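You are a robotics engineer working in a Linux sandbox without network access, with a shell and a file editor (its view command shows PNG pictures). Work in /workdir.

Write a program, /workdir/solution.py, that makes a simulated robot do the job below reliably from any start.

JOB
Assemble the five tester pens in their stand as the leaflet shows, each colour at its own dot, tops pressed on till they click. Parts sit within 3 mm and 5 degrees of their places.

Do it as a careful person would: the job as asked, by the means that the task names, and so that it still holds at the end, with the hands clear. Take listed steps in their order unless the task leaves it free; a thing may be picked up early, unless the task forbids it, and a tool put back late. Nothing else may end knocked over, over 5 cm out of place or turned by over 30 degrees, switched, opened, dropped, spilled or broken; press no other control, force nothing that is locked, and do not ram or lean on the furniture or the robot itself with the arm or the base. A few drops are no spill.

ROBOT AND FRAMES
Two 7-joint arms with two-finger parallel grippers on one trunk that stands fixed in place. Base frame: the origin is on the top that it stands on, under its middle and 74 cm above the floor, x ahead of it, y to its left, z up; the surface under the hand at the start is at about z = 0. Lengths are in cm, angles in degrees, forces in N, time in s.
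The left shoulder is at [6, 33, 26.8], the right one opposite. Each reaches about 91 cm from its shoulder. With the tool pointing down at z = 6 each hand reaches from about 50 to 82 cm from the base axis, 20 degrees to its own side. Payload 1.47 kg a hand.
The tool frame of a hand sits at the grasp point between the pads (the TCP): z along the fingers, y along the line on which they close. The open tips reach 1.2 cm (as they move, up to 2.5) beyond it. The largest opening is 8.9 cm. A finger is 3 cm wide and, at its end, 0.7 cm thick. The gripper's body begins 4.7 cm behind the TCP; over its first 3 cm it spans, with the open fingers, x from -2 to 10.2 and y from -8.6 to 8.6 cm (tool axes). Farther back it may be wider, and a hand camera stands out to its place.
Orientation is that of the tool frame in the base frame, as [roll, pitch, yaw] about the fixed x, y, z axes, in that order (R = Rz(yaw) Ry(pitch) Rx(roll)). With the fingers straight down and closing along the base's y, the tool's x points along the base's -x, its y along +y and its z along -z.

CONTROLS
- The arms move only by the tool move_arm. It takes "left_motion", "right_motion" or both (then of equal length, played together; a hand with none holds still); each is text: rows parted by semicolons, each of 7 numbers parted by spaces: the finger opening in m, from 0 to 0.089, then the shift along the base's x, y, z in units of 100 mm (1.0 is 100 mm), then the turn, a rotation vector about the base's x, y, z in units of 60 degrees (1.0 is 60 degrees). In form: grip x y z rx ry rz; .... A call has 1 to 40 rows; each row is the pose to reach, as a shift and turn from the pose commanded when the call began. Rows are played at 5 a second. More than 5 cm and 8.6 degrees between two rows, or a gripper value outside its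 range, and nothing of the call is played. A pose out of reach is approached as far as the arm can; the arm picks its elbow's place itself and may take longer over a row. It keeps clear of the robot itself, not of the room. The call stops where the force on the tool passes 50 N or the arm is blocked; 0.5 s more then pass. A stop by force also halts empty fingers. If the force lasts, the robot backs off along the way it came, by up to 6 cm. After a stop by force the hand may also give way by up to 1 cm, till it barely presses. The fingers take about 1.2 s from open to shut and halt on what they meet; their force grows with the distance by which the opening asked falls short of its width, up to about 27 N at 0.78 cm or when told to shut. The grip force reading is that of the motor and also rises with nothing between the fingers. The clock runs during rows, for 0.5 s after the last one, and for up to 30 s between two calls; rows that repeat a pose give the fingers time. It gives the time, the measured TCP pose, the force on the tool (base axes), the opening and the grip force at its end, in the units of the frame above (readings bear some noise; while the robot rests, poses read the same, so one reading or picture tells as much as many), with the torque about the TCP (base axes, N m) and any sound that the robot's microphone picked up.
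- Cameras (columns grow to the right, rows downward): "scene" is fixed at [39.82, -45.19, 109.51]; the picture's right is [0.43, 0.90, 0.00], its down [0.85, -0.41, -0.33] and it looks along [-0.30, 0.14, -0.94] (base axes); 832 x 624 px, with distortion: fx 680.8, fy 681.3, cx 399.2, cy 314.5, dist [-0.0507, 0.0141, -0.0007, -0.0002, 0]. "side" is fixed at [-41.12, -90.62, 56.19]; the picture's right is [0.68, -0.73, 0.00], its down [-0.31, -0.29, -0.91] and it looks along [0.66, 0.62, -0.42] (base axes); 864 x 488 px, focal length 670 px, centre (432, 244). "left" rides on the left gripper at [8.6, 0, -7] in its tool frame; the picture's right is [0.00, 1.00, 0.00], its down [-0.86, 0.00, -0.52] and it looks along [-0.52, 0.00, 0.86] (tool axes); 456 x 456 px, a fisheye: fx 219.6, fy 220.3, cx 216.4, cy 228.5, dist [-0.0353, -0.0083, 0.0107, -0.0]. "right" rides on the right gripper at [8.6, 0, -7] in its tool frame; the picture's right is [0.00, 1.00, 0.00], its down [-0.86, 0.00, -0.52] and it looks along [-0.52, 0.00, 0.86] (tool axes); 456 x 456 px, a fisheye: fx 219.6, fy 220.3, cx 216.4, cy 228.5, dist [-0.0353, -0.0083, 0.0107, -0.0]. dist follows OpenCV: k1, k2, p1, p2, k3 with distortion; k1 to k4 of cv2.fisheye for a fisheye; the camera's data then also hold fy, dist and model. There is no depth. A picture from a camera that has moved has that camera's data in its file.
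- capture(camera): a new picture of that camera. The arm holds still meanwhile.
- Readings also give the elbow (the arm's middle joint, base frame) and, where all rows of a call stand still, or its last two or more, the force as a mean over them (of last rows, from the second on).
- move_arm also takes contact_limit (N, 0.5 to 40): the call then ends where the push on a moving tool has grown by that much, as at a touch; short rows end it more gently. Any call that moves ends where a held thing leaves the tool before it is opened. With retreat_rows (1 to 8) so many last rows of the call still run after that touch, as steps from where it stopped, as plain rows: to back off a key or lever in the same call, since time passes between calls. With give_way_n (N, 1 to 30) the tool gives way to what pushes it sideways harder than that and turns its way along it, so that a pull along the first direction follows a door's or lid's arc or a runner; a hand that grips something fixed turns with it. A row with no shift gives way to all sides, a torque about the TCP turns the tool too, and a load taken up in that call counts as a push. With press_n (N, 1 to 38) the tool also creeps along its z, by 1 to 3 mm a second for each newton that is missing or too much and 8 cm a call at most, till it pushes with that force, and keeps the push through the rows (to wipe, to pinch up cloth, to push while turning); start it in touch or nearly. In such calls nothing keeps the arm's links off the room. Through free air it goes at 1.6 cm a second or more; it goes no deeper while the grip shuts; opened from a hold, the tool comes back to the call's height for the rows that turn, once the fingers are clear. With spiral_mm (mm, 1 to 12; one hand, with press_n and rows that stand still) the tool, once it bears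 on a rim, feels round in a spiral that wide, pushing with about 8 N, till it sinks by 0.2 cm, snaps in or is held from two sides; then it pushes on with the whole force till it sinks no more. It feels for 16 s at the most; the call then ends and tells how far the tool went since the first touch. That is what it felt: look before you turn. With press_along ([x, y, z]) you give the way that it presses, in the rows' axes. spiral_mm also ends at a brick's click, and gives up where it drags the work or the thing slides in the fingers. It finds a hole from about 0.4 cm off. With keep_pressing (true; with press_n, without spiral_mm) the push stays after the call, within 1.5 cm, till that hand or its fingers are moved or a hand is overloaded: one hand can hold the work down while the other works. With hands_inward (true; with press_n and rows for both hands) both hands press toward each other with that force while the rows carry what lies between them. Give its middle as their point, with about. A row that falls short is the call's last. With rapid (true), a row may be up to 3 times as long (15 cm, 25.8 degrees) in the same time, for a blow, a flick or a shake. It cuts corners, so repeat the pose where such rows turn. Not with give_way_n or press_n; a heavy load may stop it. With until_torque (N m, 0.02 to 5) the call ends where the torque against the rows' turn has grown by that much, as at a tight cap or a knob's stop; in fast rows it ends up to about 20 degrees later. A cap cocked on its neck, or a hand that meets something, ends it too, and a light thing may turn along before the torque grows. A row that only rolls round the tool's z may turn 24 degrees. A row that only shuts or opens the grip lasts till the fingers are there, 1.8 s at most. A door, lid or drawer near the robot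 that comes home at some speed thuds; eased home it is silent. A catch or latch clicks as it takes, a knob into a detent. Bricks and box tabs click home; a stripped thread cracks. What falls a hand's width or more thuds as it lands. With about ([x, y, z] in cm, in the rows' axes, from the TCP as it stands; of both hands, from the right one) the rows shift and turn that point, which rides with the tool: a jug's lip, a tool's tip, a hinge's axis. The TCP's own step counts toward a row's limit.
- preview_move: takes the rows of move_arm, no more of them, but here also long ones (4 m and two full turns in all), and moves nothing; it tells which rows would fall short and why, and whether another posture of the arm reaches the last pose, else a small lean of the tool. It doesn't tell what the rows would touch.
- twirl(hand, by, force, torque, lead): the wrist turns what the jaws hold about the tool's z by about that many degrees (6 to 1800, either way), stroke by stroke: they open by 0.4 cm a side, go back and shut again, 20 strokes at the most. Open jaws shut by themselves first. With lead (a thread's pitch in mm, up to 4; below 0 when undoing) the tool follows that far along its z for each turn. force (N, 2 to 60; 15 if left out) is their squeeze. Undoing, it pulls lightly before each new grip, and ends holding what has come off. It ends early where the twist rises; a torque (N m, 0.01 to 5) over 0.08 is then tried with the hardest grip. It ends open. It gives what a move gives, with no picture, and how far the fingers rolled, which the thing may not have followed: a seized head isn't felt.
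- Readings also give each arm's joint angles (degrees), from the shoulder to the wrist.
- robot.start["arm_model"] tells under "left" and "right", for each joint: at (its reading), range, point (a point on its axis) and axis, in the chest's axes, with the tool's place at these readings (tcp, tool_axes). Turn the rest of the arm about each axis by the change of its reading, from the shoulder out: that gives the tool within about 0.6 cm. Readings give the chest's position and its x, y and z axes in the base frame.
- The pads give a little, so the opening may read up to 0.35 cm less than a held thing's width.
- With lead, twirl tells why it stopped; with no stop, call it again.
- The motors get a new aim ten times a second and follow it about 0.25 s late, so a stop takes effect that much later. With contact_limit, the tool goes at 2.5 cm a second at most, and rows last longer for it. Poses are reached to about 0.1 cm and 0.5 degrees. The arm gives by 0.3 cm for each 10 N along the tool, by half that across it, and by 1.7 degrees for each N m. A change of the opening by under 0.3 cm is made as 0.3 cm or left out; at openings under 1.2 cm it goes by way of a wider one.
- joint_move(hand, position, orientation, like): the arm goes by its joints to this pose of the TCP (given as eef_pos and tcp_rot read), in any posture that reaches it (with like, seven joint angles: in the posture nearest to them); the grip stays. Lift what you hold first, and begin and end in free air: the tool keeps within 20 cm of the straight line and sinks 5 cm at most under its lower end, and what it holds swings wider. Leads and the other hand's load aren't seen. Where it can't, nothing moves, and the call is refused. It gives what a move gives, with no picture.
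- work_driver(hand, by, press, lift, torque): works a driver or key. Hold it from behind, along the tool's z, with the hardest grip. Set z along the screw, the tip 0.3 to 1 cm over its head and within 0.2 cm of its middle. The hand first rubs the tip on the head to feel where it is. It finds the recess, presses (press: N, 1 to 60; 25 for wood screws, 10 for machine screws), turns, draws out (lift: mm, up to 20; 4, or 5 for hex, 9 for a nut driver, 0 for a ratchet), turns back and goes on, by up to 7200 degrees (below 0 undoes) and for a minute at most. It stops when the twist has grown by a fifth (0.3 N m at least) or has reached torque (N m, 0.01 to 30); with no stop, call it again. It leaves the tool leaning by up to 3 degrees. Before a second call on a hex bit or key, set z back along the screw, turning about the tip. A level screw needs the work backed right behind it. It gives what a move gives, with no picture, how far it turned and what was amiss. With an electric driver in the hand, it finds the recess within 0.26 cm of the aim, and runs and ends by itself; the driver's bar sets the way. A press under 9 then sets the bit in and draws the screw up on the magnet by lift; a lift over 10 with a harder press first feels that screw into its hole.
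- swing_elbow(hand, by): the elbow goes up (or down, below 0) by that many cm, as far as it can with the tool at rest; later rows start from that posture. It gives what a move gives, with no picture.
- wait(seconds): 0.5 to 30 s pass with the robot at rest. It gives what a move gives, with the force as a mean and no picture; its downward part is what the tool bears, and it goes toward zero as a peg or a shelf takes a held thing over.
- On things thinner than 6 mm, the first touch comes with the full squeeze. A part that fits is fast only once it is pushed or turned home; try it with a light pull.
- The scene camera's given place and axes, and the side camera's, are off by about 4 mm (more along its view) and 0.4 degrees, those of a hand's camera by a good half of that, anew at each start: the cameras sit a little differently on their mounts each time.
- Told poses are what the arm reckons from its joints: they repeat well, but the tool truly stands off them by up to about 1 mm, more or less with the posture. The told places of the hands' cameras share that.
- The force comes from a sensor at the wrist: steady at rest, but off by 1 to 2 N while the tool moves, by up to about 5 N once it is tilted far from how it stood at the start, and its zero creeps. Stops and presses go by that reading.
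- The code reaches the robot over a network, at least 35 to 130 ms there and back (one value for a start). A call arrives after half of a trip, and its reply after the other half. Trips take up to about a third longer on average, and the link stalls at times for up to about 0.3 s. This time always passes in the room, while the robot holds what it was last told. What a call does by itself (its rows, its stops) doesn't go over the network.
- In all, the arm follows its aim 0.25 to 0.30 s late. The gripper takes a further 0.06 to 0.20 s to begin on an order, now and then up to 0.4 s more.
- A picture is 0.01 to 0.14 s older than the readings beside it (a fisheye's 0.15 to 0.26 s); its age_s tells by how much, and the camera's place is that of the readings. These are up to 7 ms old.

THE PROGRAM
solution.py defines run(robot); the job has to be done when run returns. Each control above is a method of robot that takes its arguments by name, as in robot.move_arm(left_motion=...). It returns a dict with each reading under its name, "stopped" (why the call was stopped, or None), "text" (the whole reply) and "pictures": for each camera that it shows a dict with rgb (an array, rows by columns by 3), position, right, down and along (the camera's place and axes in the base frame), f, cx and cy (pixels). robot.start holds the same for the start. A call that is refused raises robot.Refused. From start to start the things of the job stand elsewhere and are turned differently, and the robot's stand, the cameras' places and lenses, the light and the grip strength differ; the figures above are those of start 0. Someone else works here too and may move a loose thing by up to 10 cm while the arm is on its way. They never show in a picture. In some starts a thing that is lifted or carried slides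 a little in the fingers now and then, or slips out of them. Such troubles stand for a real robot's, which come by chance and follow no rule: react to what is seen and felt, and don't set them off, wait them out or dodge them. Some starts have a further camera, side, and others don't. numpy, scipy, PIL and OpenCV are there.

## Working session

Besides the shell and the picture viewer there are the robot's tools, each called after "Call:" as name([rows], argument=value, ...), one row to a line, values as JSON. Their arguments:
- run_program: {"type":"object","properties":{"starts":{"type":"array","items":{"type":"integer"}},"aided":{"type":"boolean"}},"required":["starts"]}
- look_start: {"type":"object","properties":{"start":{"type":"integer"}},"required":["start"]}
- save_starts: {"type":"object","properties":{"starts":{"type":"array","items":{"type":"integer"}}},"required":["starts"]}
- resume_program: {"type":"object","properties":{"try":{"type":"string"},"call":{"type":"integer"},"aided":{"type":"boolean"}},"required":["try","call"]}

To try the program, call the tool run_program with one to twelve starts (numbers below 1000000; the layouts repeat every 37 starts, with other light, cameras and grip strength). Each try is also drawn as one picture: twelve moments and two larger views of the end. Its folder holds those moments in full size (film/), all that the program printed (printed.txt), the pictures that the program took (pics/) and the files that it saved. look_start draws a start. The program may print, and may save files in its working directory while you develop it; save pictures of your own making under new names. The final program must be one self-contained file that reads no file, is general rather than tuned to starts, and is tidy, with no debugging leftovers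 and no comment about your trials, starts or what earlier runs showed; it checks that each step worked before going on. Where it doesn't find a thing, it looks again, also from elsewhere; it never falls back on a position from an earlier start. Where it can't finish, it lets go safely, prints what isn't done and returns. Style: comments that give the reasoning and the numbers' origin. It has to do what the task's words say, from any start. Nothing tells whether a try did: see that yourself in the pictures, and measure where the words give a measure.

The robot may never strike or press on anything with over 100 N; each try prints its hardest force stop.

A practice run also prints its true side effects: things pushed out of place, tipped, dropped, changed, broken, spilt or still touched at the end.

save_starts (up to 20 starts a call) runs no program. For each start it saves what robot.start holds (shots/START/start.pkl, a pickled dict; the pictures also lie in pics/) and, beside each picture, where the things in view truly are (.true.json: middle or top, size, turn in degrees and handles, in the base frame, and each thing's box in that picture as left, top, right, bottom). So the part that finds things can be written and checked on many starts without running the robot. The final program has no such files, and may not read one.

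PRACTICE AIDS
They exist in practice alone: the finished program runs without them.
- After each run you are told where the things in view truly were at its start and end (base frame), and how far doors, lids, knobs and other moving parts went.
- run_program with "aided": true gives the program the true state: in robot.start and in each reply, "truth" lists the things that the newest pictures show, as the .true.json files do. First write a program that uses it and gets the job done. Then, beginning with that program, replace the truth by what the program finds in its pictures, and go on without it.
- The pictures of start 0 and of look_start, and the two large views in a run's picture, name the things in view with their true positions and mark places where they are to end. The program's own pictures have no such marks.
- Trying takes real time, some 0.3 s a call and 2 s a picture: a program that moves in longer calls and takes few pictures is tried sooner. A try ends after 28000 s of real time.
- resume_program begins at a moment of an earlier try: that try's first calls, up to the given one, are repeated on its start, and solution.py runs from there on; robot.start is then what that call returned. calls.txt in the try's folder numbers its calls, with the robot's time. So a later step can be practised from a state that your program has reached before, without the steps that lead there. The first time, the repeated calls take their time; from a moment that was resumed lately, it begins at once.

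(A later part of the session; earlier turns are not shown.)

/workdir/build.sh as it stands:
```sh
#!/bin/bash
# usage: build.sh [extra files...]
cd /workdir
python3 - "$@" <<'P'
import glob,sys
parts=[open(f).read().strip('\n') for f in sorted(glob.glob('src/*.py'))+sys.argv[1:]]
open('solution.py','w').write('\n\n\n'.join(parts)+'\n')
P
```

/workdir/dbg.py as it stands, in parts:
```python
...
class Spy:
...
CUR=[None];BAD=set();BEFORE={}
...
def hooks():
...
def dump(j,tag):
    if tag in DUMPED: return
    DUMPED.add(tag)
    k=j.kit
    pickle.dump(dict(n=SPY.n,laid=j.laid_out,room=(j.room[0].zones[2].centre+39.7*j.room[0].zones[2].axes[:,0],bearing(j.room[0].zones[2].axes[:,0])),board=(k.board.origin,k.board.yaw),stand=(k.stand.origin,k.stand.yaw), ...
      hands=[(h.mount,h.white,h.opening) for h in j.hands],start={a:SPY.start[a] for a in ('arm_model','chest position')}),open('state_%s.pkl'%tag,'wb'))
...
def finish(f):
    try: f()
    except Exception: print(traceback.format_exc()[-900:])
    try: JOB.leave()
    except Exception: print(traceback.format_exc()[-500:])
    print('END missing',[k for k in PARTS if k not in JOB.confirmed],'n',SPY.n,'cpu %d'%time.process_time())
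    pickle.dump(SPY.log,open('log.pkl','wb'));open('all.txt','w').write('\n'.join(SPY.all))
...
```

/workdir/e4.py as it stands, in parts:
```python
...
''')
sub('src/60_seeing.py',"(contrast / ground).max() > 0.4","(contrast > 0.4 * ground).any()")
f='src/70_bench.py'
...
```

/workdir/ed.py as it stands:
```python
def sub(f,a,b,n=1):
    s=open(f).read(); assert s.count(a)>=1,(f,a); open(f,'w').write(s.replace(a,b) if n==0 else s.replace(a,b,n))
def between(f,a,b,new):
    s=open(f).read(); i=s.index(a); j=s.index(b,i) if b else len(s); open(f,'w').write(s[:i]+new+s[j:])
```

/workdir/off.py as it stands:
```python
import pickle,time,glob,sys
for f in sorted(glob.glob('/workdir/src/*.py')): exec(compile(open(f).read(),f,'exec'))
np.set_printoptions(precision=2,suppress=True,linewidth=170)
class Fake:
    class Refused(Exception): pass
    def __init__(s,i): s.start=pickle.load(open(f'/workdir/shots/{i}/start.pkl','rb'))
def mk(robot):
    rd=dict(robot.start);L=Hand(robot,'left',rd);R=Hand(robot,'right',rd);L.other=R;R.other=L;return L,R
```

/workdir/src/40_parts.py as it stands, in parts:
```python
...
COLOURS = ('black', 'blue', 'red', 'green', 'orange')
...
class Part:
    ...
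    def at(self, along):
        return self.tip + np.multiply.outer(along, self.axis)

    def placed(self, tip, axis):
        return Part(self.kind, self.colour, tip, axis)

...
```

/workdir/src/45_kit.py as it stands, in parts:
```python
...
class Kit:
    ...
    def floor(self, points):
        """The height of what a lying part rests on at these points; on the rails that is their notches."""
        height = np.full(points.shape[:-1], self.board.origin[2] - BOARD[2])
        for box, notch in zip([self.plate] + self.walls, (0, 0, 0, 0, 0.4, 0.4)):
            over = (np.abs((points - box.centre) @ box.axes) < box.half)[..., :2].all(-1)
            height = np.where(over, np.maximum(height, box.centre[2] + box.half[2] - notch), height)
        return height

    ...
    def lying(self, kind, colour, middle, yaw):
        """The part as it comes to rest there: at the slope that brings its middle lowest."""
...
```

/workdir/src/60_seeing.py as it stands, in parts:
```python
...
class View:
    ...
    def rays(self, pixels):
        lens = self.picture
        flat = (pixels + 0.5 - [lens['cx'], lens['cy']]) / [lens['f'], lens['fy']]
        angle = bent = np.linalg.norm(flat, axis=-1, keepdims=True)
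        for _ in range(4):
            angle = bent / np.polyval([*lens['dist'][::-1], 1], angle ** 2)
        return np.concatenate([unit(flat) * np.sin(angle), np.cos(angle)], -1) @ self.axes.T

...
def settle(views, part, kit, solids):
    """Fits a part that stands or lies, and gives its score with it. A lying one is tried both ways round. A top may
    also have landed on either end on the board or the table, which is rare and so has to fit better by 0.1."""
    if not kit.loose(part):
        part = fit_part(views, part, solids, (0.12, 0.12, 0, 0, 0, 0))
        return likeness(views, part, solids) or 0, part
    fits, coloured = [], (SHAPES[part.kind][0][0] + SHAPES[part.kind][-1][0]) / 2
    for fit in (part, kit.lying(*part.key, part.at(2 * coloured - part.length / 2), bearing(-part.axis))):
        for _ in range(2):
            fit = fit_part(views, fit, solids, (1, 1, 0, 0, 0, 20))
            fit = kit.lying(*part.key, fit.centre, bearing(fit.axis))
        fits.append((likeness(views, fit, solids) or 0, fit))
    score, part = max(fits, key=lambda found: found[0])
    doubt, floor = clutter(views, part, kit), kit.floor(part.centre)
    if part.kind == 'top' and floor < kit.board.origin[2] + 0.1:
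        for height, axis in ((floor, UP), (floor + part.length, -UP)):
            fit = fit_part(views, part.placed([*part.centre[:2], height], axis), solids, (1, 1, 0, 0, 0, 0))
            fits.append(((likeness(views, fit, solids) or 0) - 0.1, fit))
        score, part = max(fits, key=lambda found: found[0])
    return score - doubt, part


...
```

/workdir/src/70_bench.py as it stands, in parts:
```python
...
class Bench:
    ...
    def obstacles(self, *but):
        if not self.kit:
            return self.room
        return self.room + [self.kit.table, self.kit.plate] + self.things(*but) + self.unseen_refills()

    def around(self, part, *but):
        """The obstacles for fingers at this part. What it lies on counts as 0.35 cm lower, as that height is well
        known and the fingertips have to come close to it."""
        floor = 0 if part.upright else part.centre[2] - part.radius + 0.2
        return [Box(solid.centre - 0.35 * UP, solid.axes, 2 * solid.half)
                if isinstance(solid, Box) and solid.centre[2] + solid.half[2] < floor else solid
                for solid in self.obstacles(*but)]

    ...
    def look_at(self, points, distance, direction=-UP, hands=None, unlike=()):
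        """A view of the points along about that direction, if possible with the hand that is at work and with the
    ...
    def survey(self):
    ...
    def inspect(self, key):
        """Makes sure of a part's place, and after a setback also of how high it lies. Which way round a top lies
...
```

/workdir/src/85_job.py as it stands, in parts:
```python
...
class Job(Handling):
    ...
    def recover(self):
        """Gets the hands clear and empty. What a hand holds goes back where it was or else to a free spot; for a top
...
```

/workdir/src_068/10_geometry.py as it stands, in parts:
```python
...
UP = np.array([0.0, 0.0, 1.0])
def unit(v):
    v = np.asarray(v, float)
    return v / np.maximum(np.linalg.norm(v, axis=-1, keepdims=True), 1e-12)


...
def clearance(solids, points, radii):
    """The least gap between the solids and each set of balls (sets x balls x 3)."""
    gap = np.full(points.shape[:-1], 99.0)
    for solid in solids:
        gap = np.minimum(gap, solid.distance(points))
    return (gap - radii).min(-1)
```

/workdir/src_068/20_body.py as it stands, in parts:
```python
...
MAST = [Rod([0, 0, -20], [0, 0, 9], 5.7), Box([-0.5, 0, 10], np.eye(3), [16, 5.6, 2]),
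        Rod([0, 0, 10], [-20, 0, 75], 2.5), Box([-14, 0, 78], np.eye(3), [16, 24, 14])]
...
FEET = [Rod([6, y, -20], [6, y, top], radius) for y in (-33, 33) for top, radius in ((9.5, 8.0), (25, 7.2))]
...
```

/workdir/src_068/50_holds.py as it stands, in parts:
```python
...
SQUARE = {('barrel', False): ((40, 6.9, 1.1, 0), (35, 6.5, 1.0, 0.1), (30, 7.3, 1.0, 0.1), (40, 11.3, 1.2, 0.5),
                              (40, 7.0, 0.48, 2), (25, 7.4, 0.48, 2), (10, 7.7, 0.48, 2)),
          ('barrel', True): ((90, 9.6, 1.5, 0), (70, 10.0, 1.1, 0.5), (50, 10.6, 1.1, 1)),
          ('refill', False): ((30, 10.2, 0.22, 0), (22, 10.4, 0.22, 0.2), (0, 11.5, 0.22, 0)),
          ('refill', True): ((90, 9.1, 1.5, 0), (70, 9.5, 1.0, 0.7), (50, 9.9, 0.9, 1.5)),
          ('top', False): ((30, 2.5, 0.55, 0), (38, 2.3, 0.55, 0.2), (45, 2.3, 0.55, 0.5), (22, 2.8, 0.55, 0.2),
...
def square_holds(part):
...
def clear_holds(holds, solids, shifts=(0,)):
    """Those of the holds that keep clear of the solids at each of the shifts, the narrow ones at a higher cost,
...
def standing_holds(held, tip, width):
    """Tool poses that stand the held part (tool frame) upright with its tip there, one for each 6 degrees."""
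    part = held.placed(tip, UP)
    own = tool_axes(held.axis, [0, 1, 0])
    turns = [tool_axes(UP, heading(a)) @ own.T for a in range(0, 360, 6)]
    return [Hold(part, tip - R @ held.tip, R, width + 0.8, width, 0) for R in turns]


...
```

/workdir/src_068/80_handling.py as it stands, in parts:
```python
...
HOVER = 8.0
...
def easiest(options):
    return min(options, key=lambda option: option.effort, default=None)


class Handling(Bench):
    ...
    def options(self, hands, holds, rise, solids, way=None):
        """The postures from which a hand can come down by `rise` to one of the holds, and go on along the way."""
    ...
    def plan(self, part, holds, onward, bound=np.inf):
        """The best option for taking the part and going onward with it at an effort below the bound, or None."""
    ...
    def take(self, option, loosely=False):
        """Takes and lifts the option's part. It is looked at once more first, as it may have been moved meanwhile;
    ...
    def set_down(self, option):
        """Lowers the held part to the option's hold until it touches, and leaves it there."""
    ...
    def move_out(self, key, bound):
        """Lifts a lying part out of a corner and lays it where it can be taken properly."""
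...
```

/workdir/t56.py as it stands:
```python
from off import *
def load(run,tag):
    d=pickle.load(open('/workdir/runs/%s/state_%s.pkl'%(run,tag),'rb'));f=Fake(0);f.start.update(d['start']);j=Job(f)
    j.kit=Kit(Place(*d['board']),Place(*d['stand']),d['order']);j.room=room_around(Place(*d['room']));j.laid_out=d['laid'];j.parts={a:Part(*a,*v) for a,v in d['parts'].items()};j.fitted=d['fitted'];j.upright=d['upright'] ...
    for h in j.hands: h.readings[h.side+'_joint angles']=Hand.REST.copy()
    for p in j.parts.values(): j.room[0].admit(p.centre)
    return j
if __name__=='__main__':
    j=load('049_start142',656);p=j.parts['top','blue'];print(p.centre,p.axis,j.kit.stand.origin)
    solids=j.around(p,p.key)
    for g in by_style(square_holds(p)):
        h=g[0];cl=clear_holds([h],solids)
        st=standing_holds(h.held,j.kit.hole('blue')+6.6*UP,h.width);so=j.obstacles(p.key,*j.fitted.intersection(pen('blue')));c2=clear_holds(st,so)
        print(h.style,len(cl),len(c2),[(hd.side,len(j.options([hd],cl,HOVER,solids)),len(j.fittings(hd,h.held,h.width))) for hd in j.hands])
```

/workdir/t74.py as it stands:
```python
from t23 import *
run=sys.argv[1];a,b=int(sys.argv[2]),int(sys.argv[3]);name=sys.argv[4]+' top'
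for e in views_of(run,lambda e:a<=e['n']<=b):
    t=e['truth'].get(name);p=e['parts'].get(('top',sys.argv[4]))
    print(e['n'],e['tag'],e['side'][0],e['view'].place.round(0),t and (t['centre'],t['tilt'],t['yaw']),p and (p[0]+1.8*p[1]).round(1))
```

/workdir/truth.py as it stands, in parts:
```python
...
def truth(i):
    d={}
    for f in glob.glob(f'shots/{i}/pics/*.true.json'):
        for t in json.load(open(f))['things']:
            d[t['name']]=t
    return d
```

View /workdir/v/a.png

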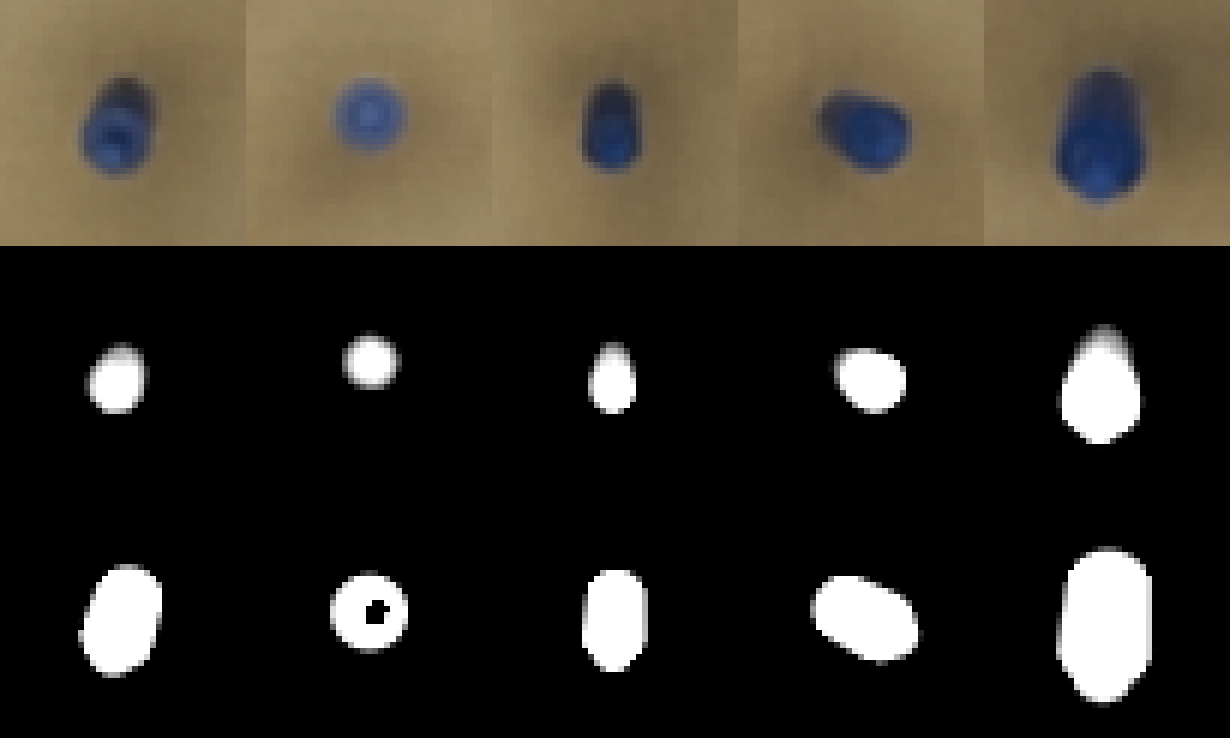

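```bash
cd /workdir && python3 - <<'E'
from ed import *
sub('src/60_seeing.py',"return np.concatenate([unit(flat) * np.sin(angle), np.cos(angle)], -1) @ self.axes.T","return unit(np.concatenate([unit(flat) * np.sin(angle), np.cos(angle)], -1) @ self.axes.T)")
E
cat > up.py <<'E'
RNG=np.random.default_rng()
def stand_up(j,key,spot,flip):
    p=j.parts[key]
    m=p.placed(p.at(p.length),-p.axis) if flip and not p.upright else p
    def ends(hand,held,width):
        so=j.obstacles(key);return j.options([hand],clear_holds(standing_holds(held,spot,width),so),HOVER,so)
    o=j.plan(m,square_holds(m),lambda st:st if ends(st[0].hand,st[0].hold.held,st[0].hold.width) else [],12)
    if not o: return False
    g=j.glance;j.glance=lambda h,q:(lambda s:s and (s if m is p else s.placed(s.at(s.length),-s.axis)))(g(h,p))
    try: j.take(o)
    finally: del j.glance
    j.set_down(easiest(ends(o.hand,o.hand.held,o.hold.width)))
    return True
def setup(j):
    j.survey();k=j.kit;done=[]
    spots=[k.board.at(np.array([x,y,0.])) for x,y in ((-13,-6),(-13,6),(-13,-24),(-6.3,-4),(-6.3,8),(-13,22),(-11,-42),(0,-42),(-13,14))]
    spots=[s for s in spots if clearance(FEET+MAST,s[None],0)>6]
    for s in spots: s[2]=k.floor(s)
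    RNG.shuffle(spots)
    for _ in range(3):
      for c in COLOURS:
        key=('top',c)
        if key in done: continue
        try:
            j.inspect(key);j.prospects={}
            for i in range(min(3,len(spots))):
                if stand_up(j,key,spots[i],RNG.random()<.85): spots.pop(i);done.append(key);break
            else: j.move_out(key,12)
        except Trouble as t: print('setup',t);j.recover()
    return done
def run(robot):
    global SPY,JOB
    SPY=Spy(robot);hooks();j=JOB=Job(SPY)
    def f():
        done=setup(j);dump(j,'up')
        for key in done:
            p=j.parts[key];y=j.kit.board.axes[:,1];x=j.kit.board.axes[:,0];CUR[0]=('test',)+key
            for off,dist,d in ((0,18,-UP),(0,24,.4*y-UP),(5*y,26,-UP),(3*x,26,.5*x-UP)):
                j.look_at(p.centre+off,dist,d)
            t=SPY.truth.get(p.name);print(SPY.n,p.name,t and (t['centre'],t['tilt']))
    finish(f)
E
./build.sh dbg.py up.py
```

```text
(no output)
```

Call:
run_program(starts=[584,577,573,586], aided=true)

```text
start 584: the program ran to its end; ended at 611 s after 323 calls; force stops 0; side effects: none; picture: runs/071_start584/film.png
truly, at the start (base frame, cm): black pen barrel middle [31.9, 27.4, 2.7], turned -90.0 degrees; bare black refill middle [35.5, -16.3, 6.6], turned -90.0 degrees; blue pen barrel middle [31.9, 40.0, 2.7], turned -90.0 degrees; bare blue refill middle [35.5, -28.8, 6.6], turned -90.0 degrees; red pen barrel middle [31.9, 31.6, 2.7], turned -90.0 degrees; bare red refill middle [35.5, -20.4, 6.6], turned -90.0 degrees; green pen barrel middle [31.9, 23.2, 2.7], turned -90.0 degrees; bare green refill middle [35.5, -12.1, 6.6], turned -90.0 degrees; orange pen barrel middle [31.9, 35.8, 2.7], turned -90.0 degrees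; bare orange refill middle [35.5, -24.6, 6.6], turned -90.0 degrees; black pen top middle [31.2, -18.1, 1.5], turned -41.0 degrees; blue pen top middle [25.0, -25.7, 1.5], turned -3.0 degrees; red pen top middle [24.3, -29.4, 1.5], turned -38.0 degrees; green pen top middle [27.6, -12.1, 3.5], turned -90.0 degrees; orange pen top middle [24.9, -13.7, 1.5], turned 2.0 degrees; tester pen leaflet middle [53.5, 10.8, 13.3], turned -87.0 degrees
truly, at the end (base frame, cm): black pen barrel middle [31.9, 27.4, 2.7], turned -90.0 degrees; bare black refill middle [35.5, -16.4, 6.6], turned -90.0 degrees; blue pen barrel middle [31.9, 40.0, 2.7], turned -90.0 degrees; bare blue refill middle [35.5, -28.8, 6.6], turned -90.0 degrees; red pen barrel middle [31.9, 31.6, 2.7], turned -90.0 degrees; bare red refill middle [35.5, -20.4, 6.6], turned -90.0 degrees; green pen barrel middle [31.9, 23.2, 2.7], turned -90.0 degrees; bare green refill middle [35.5, -12.2, 6.6], turned -90.0 degrees; orange pen barrel middle [31.9, 35.8, 2.7], turned -90.0 degrees; bare orange refill middle [35.5, -24.6, 6.6], turned -90.0 degrees; black pen top middle [18.3, -10.4, 0.6], turned -135.0 degrees; blue pen top middle [18.3, 5.6, 0.6], turned -74.0 degrees; red pen top middle [36.9, 48.0, 0.6], turned 90.0 degrees; green pen top middle [18.8, 19.6, 1.8], turned -33.0 degrees; orange pen top middle [28.9, 48.0, 0.6], turned 105.0 degrees
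319 green top ([18.8, 19.6, 1.8], 0)
END missing [('barrel', 'black'), ('barrel', 'blue'), ('barrel', 'red'), ('barrel', 'green'), ('barrel', 'orange'), ('refill', 'black'), ('refill', 'blue'), ('refill', 'red'), ('refill', 'green'), ('refill', 'orange'), ('top', 'black'), ('top', 'blue'), ('top', 'red'), ('top', 'green'), ('top', 'orange')] n 323 cpu 115

start 577: the program ran to its end; ended at 571 s after 318 calls; force stops 0; side effects: none; picture: runs/071_start577/film.png
truly, at the start (base frame, cm): black pen barrel middle [31.9, 27.4, 2.7], turned -90.0 degrees; bare black refill middle [35.5, -16.3, 6.6], turned -90.0 degrees; blue pen barrel middle [31.9, 40.0, 2.7], turned -90.0 degrees; bare blue refill middle [35.5, -28.8, 6.6], turned -90.0 degrees; red pen barrel middle [31.9, 31.6, 2.7], turned -90.0 degrees; bare red refill middle [35.5, -20.4, 6.6], turned -90.0 degrees; green pen barrel middle [31.9, 23.2, 2.7], turned -90.0 degrees; bare green refill middle [35.5, -12.1, 6.6], turned -90.0 degrees; orange pen barrel middle [31.9, 35.8, 2.7], turned -90.0 degrees; bare orange refill middle [35.5, -24.6, 6.6], turned -90.0 degrees; black pen top middle [24.9, -20.4, 1.5], turned -3.0 degrees; blue pen top middle [24.7, -26.1, 1.5], turned -24.0 degrees; red pen top middle [30.4, -30.7, 1.5], turned -30.0 degrees; green pen top middle [27.6, -12.1, 3.5], turned -90.0 degrees; orange pen top middle [27.6, -16.3, 3.5], turned -90.0 degrees; tester pen leaflet middle [53.7, 2.6, 13.3], turned -94.0 degrees
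truly, at the end (base frame, cm): black pen barrel middle [31.9, 27.4, 2.7], turned -90.0 degrees; bare black refill middle [35.5, -16.3, 6.6], turned -90.0 degrees; blue pen barrel middle [31.9, 40.0, 2.7], turned -90.0 degrees; bare blue refill middle [35.5, -28.8, 6.6], turned -90.0 degrees; red pen barrel middle [31.9, 31.6, 2.7], turned -90.0 degrees; bare red refill middle [35.5, -20.4, 6.6], turned -90.0 degrees; green pen barrel middle [31.9, 23.2, 2.7], turned -90.0 degrees; bare green refill middle [35.5, -12.1, 6.6], turned -90.0 degrees; orange pen barrel middle [31.9, 35.8, 2.7], turned -90.0 degrees; bare orange refill middle [35.5, -24.6, 6.6], turned -90.0 degrees; black pen top middle [18.3, -10.3, 0.6], turned 0.0 degrees; blue pen top middle [36.8, 48.0, 0.6], turned 60.0 degrees; red pen top middle [18.2, 5.5, 0.6], turned -150.0 degrees; green pen top middle [18.9, 11.5, 1.8], turned -111.0 degrees; orange pen top middle [20.7, -36.7, 1.8], turned 105.0 degrees
302 green top ([18.9, 11.5, 1.8], 0)
316 orange top ([20.7, -36.7, 1.8], 0)
END missing [('barrel', 'black'), ('barrel', 'blue'), ('barrel', 'red'), ('barrel', 'green'), ('barrel', 'orange'), ('refill', 'black'), ('refill', 'blue'), ('refill', 'red'), ('refill', 'green'), ('refill', 'orange'), ('top', 'black'), ('top', 'blue'), ('top', 'red'), ('top', 'green'), ('top', 'orange')] n 318 cpu 101

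start 573: the program ran to its end; ended at 519 s after 310 calls; force stops 0; side effects: none; picture: runs/071_start573/film.png
truly, at the start (base frame, cm): black pen barrel middle [26.9, 7.4, 2.7], turned -90.0 degrees; bare black refill middle [30.5, -36.4, 6.6], turned -90.0 degrees; blue pen barrel middle [26.9, 20.0, 2.7], turned -90.0 degrees; bare blue refill middle [30.5, -48.8, 6.6], turned -90.0 degrees; red pen barrel middle [26.9, 11.6, 2.7], turned -90.0 degrees; bare red refill middle [30.5, -40.4, 6.6], turned -90.0 degrees; green pen barrel middle [26.9, 3.2, 2.7], turned -90.0 degrees; bare green refill middle [30.5, -32.2, 6.6], turned -90.0 degrees; orange pen barrel middle [26.9, 15.8, 2.7], turned -90.0 degrees; bare orange refill middle [30.5, -44.7, 6.6], turned -90.0 degrees; black pen top middle [26.7, -39.8, 1.5], turned -24.0 degrees; blue pen top middle [20.0, -43.1, 1.5], turned -3.0 degrees; red pen top middle [21.4, -52.3, 1.5], turned 48.0 degrees; green pen top middle [22.6, -32.1, 3.5], turned -90.0 degrees; orange pen top middle [22.6, -36.3, 3.5], turned -90.0 degrees; tester pen leaflet middle [50.4, -22.9, 13.3], turned -87.0 degrees
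truly, at the end (base frame, cm): black pen barrel middle [26.9, 7.4, 2.7], turned -90.0 degrees; bare black refill middle [30.5, -36.4, 6.6], turned -90.0 degrees; blue pen barrel middle [26.9, 20.0, 2.7], turned -90.0 degrees; bare blue refill middle [30.5, -48.8, 6.6], turned -90.0 degrees; red pen barrel middle [26.9, 11.6, 2.7], turned -90.0 degrees; bare red refill middle [30.5, -40.4, 6.6], turned -90.0 degrees; green pen barrel middle [26.9, 3.2, 2.7], turned -90.0 degrees; bare green refill middle [30.5, -32.2, 6.6], turned -90.0 degrees; orange pen barrel middle [26.9, 15.8, 2.7], turned -90.0 degrees; bare orange refill middle [30.5, -44.7, 6.6], turned -90.0 degrees; black pen top middle [27.9, -37.0, 1.5], turned 19.0 degrees; blue pen top middle [24.1, -57.1, 0.6], turned 90.0 degrees; red pen top middle [23.7, 27.9, 0.6], turned 44.0 degrees; green pen top middle [13.8, -0.5, 1.8], turned 99.0 degrees; orange pen top middle [13.8, -20.4, 1.8], turned -93.0 degrees
  #81 move r [26.53, -39.85, 9.71] F [0.0, 0.4, -0.4] w 0.0 ['stopped in row 4 (right hand): the held thing left the tool; the commanded pose is now the measured one']
setup the black top slipped from the fingers
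  #82 move r [26.48, -39.84, 11.73] F [0.1, 0.3, -0.2] w 0.0 []
  #121 join r [23.93, -57.28, 10.45] F [0.2, 0.4, 0.2] w 0.0 ['stopped (right hand): the held thing left the tool; the commanded pose is now the measured one']
setup the right arm was stopped on its way
  #121 join r [23.93, -57.28, 10.45] F [0.2, 0.4, 0.2] w 0.0 ['stopped (right hand): the h
Setback: the red top slipped from the fingers
  #166 search top black
  #198 search top red
294 green top ([13.8, -0.5, 1.8], 0)
308 orange top ([13.8, -20.4, 1.8], 0)
END missing [('barrel', 'black'), ('barrel', 'blue'), ('barrel', 'red'), ('barrel', 'green'), ('barrel', 'orange'), ('refill', 'black'), ('refill', 'blue'), ('refill', 'red'), ('refill', 'green'), ('refill', 'orange'), ('top', 'black'), ('top', 'blue'), ('top', 'red'), ('top', 'green'), ('top', 'orange')] n 310 cpu 82

start 586: the program ran to its end; ended at 617 s after 376 calls; force stops 0; side effects: none; picture: runs/071_start586/film.png
truly, at the start (base frame, cm): black pen barrel middle [21.9, 27.4, 2.7], turned -90.0 degrees; bare black refill middle [25.5, -16.3, 6.6], turned -90.0 degrees; blue pen barrel middle [21.9, 40.0, 2.7], turned -90.0 degrees; bare blue refill middle [25.5, -28.8, 6.6], turned -90.0 degrees; red pen barrel middle [21.9, 31.6, 2.7], turned -90.0 degrees; bare red refill middle [25.5, -20.4, 6.6], turned -90.0 degrees; green pen barrel middle [21.9, 23.2, 2.7], turned -90.0 degrees; bare green refill middle [25.5, -12.1, 6.6], turned -90.0 degrees; orange pen barrel middle [21.9, 35.8, 2.7], turned -90.0 degrees; bare orange refill middle [25.5, -24.6, 6.6], turned -90.0 degrees; black pen top middle [17.6, -20.5, 3.5], turned -90.0 degrees; blue pen top middle [22.0, -22.3, 1.5], turned 48.0 degrees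; red pen top middle [24.9, -32.2, 1.5], turned 78.0 degrees; green pen top middle [17.6, -12.1, 3.5], turned -90.0 degrees; orange pen top middle [17.6, -16.3, 3.5], turned -90.0 degrees; tester pen leaflet middle [45.6, 3.5, 13.3], turned -90.0 degrees
truly, at the end (base frame, cm): black pen barrel middle [21.9, 27.4, 2.7], turned -90.0 degrees; bare black refill middle [25.5, -16.3, 6.6], turned -90.0 degrees; blue pen barrel middle [21.9, 40.0, 2.7], turned -90.0 degrees; bare blue refill middle [25.5, -28.8, 6.6], turned -90.0 degrees; red pen barrel middle [21.9, 31.6, 2.7], turned -90.0 degrees; bare red refill middle [25.5, -20.4, 6.6], turned -90.0 degrees; green pen barrel middle [21.9, 23.2, 2.7], turned -90.0 degrees; bare green refill middle [25.5, -12.1, 6.6], turned -90.0 degrees; orange pen barrel middle [21.9, 35.8, 2.7], turned -90.0 degrees; bare orange refill middle [25.5, -24.6, 6.6], turned -90.0 degrees; black pen top middle [15.5, 1.5, 2.7], turned 120.0 degrees; blue pen top middle [26.8, 48.3, 0.6], turned 0.0 degrees; red pen top middle [25.1, -31.9, 1.5], turned 68.0 degrees; green pen top middle [8.9, -18.6, 1.8], turned -102.0 degrees; orange pen top middle [8.6, 11.6, 1.8], turned -36.0 degrees
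  #112 LOST top red
  #112 search top red
  #127 LOST top red
  #127 search top red
  #143 LOST top red
setup the red top does not show plainly
  #141 join l [23.35, -34.76, 11.7] F [0.5, -0.1, 0.6] w 2.2 []
setup no hand gets to the place for the part that it holds
  #156 move l [17.47, -12.2, 13.66] F [0.4, 0.0, 0.4] w 1.23 []
  #168 GLANCE orange top [-0.01 -0.14  0.  ] [ 0.05  0.33 -0.03] tilt 0
  #198 search top red
  #210 LOST top red
  #210 search top red
  #227 LOST top red
  #227 search top red
  #241 LOST top red
setup the red top does not show plainly
  #239 join l [25.02, -34.98, 11.83] F [0.2, 0.2, 0.8] w 4.55 []
  #288 search top red
  #301 LOST top red
  #301 search top red
  #315 LOST top red
  #315 search top red
  #329 LOST top red
setup the red top does not show plainly
  #327 join l [29.42, -33.05, 11.12] F [-0.3, 0.1, 0.6] w 2.2 []
344 black top ([15.5, 1.5, 2.7], 0)
357 orange top ([8.6, 11.6, 1.8], 0)
374 green top ([8.9, -18.6, 1.8], 0)
END missing [('barrel', 'black'), ('barrel', 'blue'), ('barrel', 'red'), ('barrel', 'green'), ('barrel', 'orange'), ('refill', 'black'), ('refill', 'blue'), ('refill', 'red'), ('refill', 'green'), ('refill', 'orange'), ('top', 'black'), ('top', 'blue'), ('top', 'red'), ('top', 'green'), ('top', 'orange')] n 376 cpu 67
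```

```bash
cd /workdir && OMP_NUM_THREADS=1 python3 t74.py 071_start586 105 145 red; OMP_NUM_THREADS=1 python3 t23.py 071_start586 112 127
```

```text
112 look_at l [ 25. -26.  18.] ([25.1, -31.9, 1.5], 90, 68.0) [ 25.  -32.2   1.6]
117 look_at l [13.  5. 31.] ([25.1, -31.9, 1.5], 90, 68.0) None
122 look_at l [ 25. -32.  26.] ([25.1, -31.9, 1.5], 90, 68.0) None
127 look_at l [ 25. -26.  18.] ([25.1, -31.9, 1.5], 90, 68.0) [ 24.9 -32.1   1.6]
133 look_at l [13.  5. 31.] ([25.1, -31.9, 1.5], 90, 68.0) None
139 look_at l [ 25. -32.  26.] ([25.1, -31.9, 1.5], 90, 68.0) None
143 look_at l [ 25. -26.  18.] ([25.1, -31.9, 1.5], 90, 68.0) [ 25.  -32.1   1.6]
```

View /workdir/v/a.png

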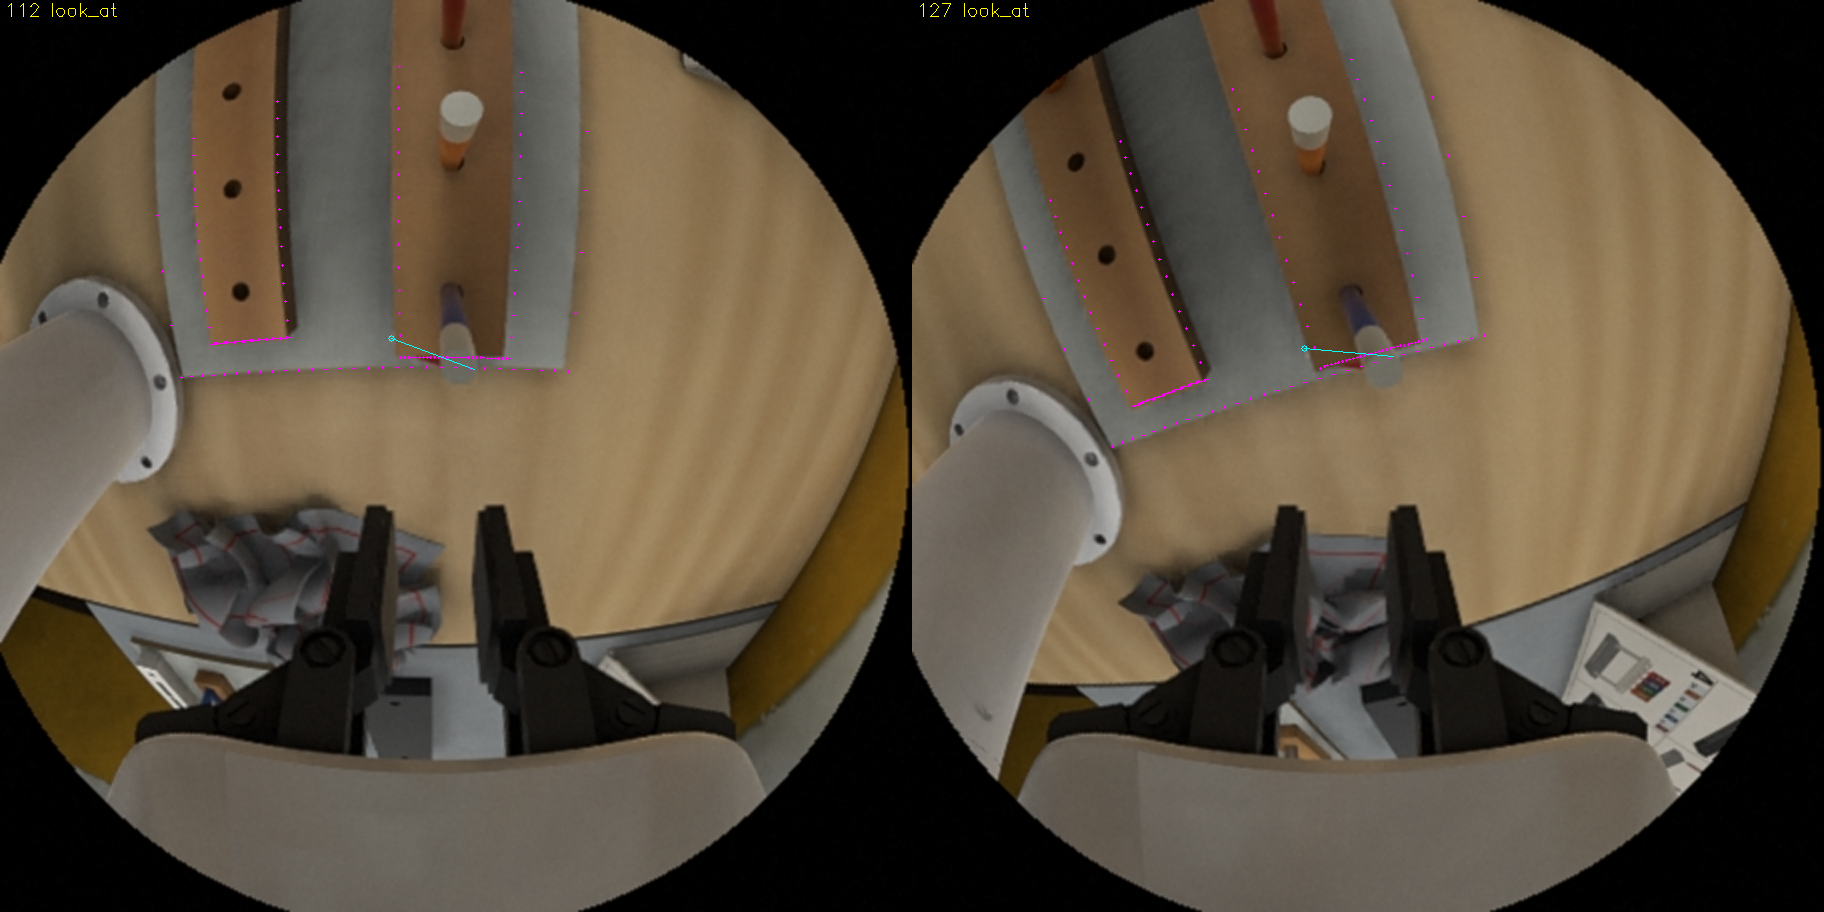

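```bash
cd /workdir && python3 - <<'E'
from ed import *
sub('up.py',"    o=j.plan(m,square_holds(m),","    old=SQUARE['top',False];SQUARE['top',False]=((45,2.7,.55,0),(50,2.6,.55,0),(40,2.8,.55,0));hs=square_holds(m);SQUARE['top',False]=old\n    if p.upright: return False\n    o=j.plan(m,hs,")
sub('up.py',"else [],12)","else [],20)")
sub('up.py',"so=j.obstacles(key);return","so=j.around(j.kit.lying(*key,spot,0),key);return")
sub('up.py',"            else: j.move_out(key,12)","            else:\n                if key not in j.laid_out: j.move_out(key,12)")
sub('up.py',"RNG.random()<.85","True")
sub('up.py',"for _ in range(3):","for _ in range(2):")
E
cat > t106.py <<'E'
from t56 import *
exec(open('up.py').read().split('def run')[0])
j=load('071_start584','up');key=('top','blue');p=j.parts[key];m=p.placed(p.at(3.6),-p.axis);SQUARE['top',False]=((45,2.7,.55,0),(50,2.6,.55,0),(40,2.8,.55,0))
for h in square_holds(m):
    for spot in (np.array([18.8,-1,0.]),np.array([25.5,1,.9])):
        so=j.around(j.kit.lying(*key,spot,0),key);c=clear_holds(standing_holds(h.held,spot,h.width),so)
        print(h.style,len(clear_holds([h],j.around(p,key))),len(c),len(j.options(j.hands,c,HOVER,so)))
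E
OMP_NUM_THREADS=1 python3 t106.py; ./build.sh dbg.py up.py
```

```text
(45, 2.7, 1) 0 25 42
(45, 2.7, 1) 0 17 103
(45, 2.7, -1) 0 0 0
(45, 2.7, -1) 0 16 139
(50, 2.6, 1) 0 30 88
(50, 2.6, 1) 0 17 134
(50, 2.6, -1) 0 19 82
(50, 2.6, -1) 0 17 110
(40, 2.8, 1) 0 23 19
(40, 2.8, 1) 0 17 43
(40, 2.8, -1) 0 0 0
(40, 2.8, -1) 0 0 0
```

```bash
cd /workdir && python3 - <<'E'
from ed import *
between('up.py','def stand_up','def setup','''def mirror(p): return p and p.placed(p.at(p.length),-p.axis)
SQUARE['top',False]=((45,2.7,.55,0),(50,2.6,.55,0),(40,2.8,.55,0))
_g=Job.glance;Job.glance=lambda j,h,p:mirror(_g(j,h,mirror(p)))
def stand_up(j,key,spot,flip):
    p=j.parts[key]
    def ends(hand,held,width):
        so=j.around(j.kit.lying(*key,spot,0),key);return j.options([hand],clear_holds(standing_holds(held,spot,width),so),HOVER,so)
    o=j.plan(p,square_holds(p),lambda st:st if ends(st[0].hand,st[0].hold.held,st[0].hold.width) else [],20)
    if not o: return False
    j.take(o);j.set_down(easiest(ends(o.hand,o.hand.held,o.hold.width)))
    return True
''')
sub('up.py',"            j.inspect(key);j.prospects={}\n","            if j.parts[key].upright: continue\n            j.inspect(key);j.prospects={};j.parts[key]=mirror(j.parts[key])\n")
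sub('up.py',"if key not in j.laid_out: j.move_out(key,12)","j.move_out(key,12)")
sub('up.py',"for _ in range(2):","for _ in range(3):")
E
./build.sh dbg.py up.py; cat > t107.py <<'E'
# which layouts have which colours lying
import glob,json,collections
for i in range(37):
    f=glob.glob('shots/%d/pics/*scene*.true.json'%i)
    if f:
        d=json.load(open(f[0]));d=d if isinstance(d,list) else d.get('things',d)
        print(i,[t['name'].split()[0] for t in d if 'top' in t['name'] and t['centre'][2]<3],[t['centre'][0] for t in d if 'barrel' in t['name']][:1],end='; ')
E
python3 t107.py
```

```text
0 ['black', 'blue', 'red', 'green', 'orange'] [21.9]; 1 ['blue', 'red'] [31.9]; 2 ['black', 'blue', 'red'] [21.9]; 3 ['black', 'blue', 'red', 'green'] [31.9]; 4 ['blue', 'red', 'green'] [31.9]; 5 ['black', 'blue', 'red', 'green', 'orange'] [26.9]; 6 ['black', 'blue', 'red'] [31.9]; 7 ['blue', 'red', 'orange'] [21.9]; 8 ['black', 'red', 'orange'] [21.9]; 9 ['blue', 'red', 'orange'] [21.9]; 10 ['blue', 'red'] [21.9]; 11 ['black', 'blue', 'red'] [26.9]; 12 ['black', 'blue', 'red', 'orange'] [26.9]; 13 ['black', 'blue', 'red', 'orange'] [31.9]; 14 ['black', 'blue', 'red'] [31.9]; 15 ['black', 'blue', 'red', 'green'] [26.9]; 16 ['blue', 'red'] [21.9]; 17 ['blue', 'red', 'green', 'orange'] [21.9]; 18 ['black', 'blue', 'red'] [26.9]; 19 ['black', 'blue', 'red'] [21.9]; 20 ['blue', 'red'] [26.9]; 21 ['blue', 'red', 'green'] [21.9]; 22 ['black', 'blue', 'red'] [31.9]; 23 ['black', 'blue', 'red'] [21.9]; 24 ['black', 'blue', 'red'] [21.9]; 25 ['black', 'red', 'orange'] [21.9]; 26 ['red', 'orange'] [26.9]; 27 ['black', 'red'] [26.9]; 28 ['blue', 'red', 'green'] [21.9]; 29 ['black', 'blue', 'red', 'orange'] [31.9]; 30 ['black', 'blue', 'red', 'orange'] [26.9]; 31 ['blue', 'red'] [21.9];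 32 ['black', 'blue', 'red'] [21.9]; 33 ['black', 'blue', 'red', 'green', 'orange'] [21.9]; 34 ['blue', 'red'] [21.9]; 35 ['black', 'red', 'orange'] [21.9]; 36 ['black', 'blue', 'red', 'orange'] [26.9]; 
```

Call:
run_program(starts=[412,410], aided=true)

```text
start 412: the program ran to its end; ended at 637 s after 346 calls; force stops 0; side effects: none; picture: runs/072_start412/film.png
truly, at the start (base frame, cm): black pen barrel middle [26.9, 7.4, 2.7], turned -90.0 degrees; bare black refill middle [30.5, -36.4, 6.6], turned -90.0 degrees; blue pen barrel middle [26.9, 20.0, 2.7], turned -90.0 degrees; bare blue refill middle [30.5, -48.8, 6.6], turned -90.0 degrees; red pen barrel middle [26.9, 11.6, 2.7], turned -90.0 degrees; bare red refill middle [30.5, -40.4, 6.6], turned -90.0 degrees; green pen barrel middle [26.9, 3.2, 2.7], turned -90.0 degrees; bare green refill middle [30.5, -32.2, 6.6], turned -90.0 degrees; orange pen barrel middle [26.9, 15.8, 2.7], turned -90.0 degrees; bare orange refill middle [30.5, -44.7, 6.6], turned -90.0 degrees; black pen top middle [26.2, -40.4, 1.5], turned 57.0 degrees; blue pen top middle [20.0, -45.5, 1.5], turned -14.0 degrees; red pen top middle [32.1, -51.7, 1.5], turned 92.0 degrees; green pen top middle [19.6, -30.2, 1.5], turned 26.0 degrees; orange pen top middle [19.8, -36.7, 1.5], turned 14.0 degrees; tester pen leaflet middle [50.3, -27.2, 13.3], turned -96.0 degrees
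truly, at the end (base frame, cm): black pen barrel middle [26.9, 7.4, 2.7], turned -90.0 degrees; bare black refill middle [30.5, -36.4, 6.6], turned -90.0 degrees; blue pen barrel middle [26.9, 20.0, 2.7], turned -90.0 degrees; bare blue refill middle [30.5, -48.8, 6.6], turned -90.0 degrees; red pen barrel middle [26.9, 11.6, 2.7], turned -90.0 degrees; bare red refill middle [30.5, -40.4, 6.6], turned -90.0 degrees; green pen barrel middle [26.9, 3.2, 2.7], turned -90.0 degrees; bare green refill middle [30.5, -32.2, 6.6], turned -90.0 degrees; orange pen barrel middle [26.9, 15.8, 2.7], turned -90.0 degrees; bare orange refill middle [30.5, -44.7, 6.6], turned -90.0 degrees; black pen top middle [23.7, 28.1, 0.6], turned 60.0 degrees; blue pen top middle [15.8, -56.9, 0.6], turned -75.0 degrees; red pen top middle [13.7, -0.5, 1.8], turned 95.0 degrees; green pen top middle [13.8, -20.5, 1.8], turned 167.0 degrees; orange pen top middle [19.8, -36.7, 1.5], turned 14.0 degrees
  #175 GLANCE black top [0.07 0.04 0.  ] [-0.03 -0.29 -0.11] tilt 90
  #249 REFUSED right 
331 red top ([13.7, -0.5, 1.8], 180)
344 green top ([13.8, -20.5, 1.8], 180)
END missing [('barrel', 'black'), ('barrel', 'blue'), ('barrel', 'red'), ('barrel', 'green'), ('barrel', 'orange'), ('refill', 'black'), ('refill', 'blue'), ('refill', 'red'), ('refill', 'green'), ('refill', 'orange'), ('top', 'black'), ('top', 'blue'), ('top', 'red'), ('top', 'green'), ('top', 'orange')] n 346 cpu 103

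start 410: the program ran to its end; ended at 643 s after 344 calls; force stops 0; side effects: none; picture: runs/072_start410/film.png
truly, at the start (base frame, cm): black pen barrel middle [31.9, 7.4, 2.7], turned -90.0 degrees; bare black refill middle [35.5, -36.4, 6.6], turned -90.0 degrees; blue pen barrel middle [31.9, 20.0, 2.7], turned -90.0 degrees; bare blue refill middle [35.5, -48.8, 6.6], turned -90.0 degrees; red pen barrel middle [31.9, 11.6, 2.7], turned -90.0 degrees; bare red refill middle [35.5, -40.4, 6.6], turned -90.0 degrees; green pen barrel middle [31.9, 3.2, 2.7], turned -90.0 degrees; bare green refill middle [35.5, -32.2, 6.6], turned -90.0 degrees; orange pen barrel middle [31.9, 15.8, 2.7], turned -90.0 degrees; bare orange refill middle [35.5, -44.7, 6.6], turned -90.0 degrees; black pen top middle [31.0, -39.2, 1.5], turned -39.0 degrees; blue pen top middle [24.6, -49.4, 1.5], turned -28.0 degrees; red pen top middle [27.8, -54.4, 0.8], turned -119.0 degrees; green pen top middle [25.1, -29.5, 1.5], turned 160.0 degrees; orange pen top middle [27.6, -36.3, 3.5], turned -90.0 degrees; sign post middle [19.8, -86.7, 7.0], turned -90.0 degrees
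truly, at the end (base frame, cm): black pen barrel middle [31.9, 7.4, 2.7], turned -90.0 degrees; bare black refill middle [35.5, -36.4, 6.6], turned -90.0 degrees; blue pen barrel middle [31.9, 20.0, 2.7], turned -90.0 degrees; bare blue refill middle [35.5, -48.8, 6.6], turned -90.0 degrees; red pen barrel middle [31.9, 11.6, 2.7], turned -90.0 degrees; bare red refill middle [35.5, -40.4, 6.6], turned -90.0 degrees; green pen barrel middle [31.9, 3.2, 2.7], turned -90.0 degrees; bare green refill middle [35.5, -32.2, 6.6], turned -90.0 degrees; orange pen barrel middle [31.9, 15.8, 2.7], turned -90.0 degrees; bare orange refill middle [35.5, -44.7, 6.6], turned -90.0 degrees; black pen top middle [28.8, 28.1, 0.6], turned 105.0 degrees; blue pen top middle [25.6, -6.6, 2.7], turned -175.0 degrees; red pen top middle [29.0, -57.1, 0.6], turned 90.0 degrees; green pen top middle [21.0, -56.7, 1.8], turned -152.0 degrees; orange pen top middle [27.6, -36.3, 3.5], turned -90.0 degrees
  #173 other posture [-11. -46. -12. 118. -19.  10.  -0.] [  4. -49. -20. 115. -49.  16.  21.]
setup the fingers closed to 0.3 cm on the black top
  #186 move r [19.57, -56.78, 2.92] F [0.4, 0.2, -0.2] w 2.33 []
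  #240 other posture [   8.  -70.    2.  140. -103.   24.   64.] [  41.  -45.   10.  136.   70.  -67. -110.]
328 blue top ([25.6, -6.6, 2.7], 180)
342 green top ([21.0, -56.7, 1.8], 180)
END missing [('barrel', 'black'), ('barrel', 'blue'), ('barrel', 'red'), ('barrel', 'green'), ('barrel', 'orange'), ('refill', 'black'), ('refill', 'blue'), ('refill', 'red'), ('refill', 'green'), ('refill', 'orange'), ('top', 'black'), ('top', 'blue'), ('top', 'red'), ('top', 'green'), ('top', 'orange')] n 344 cpu 104
```

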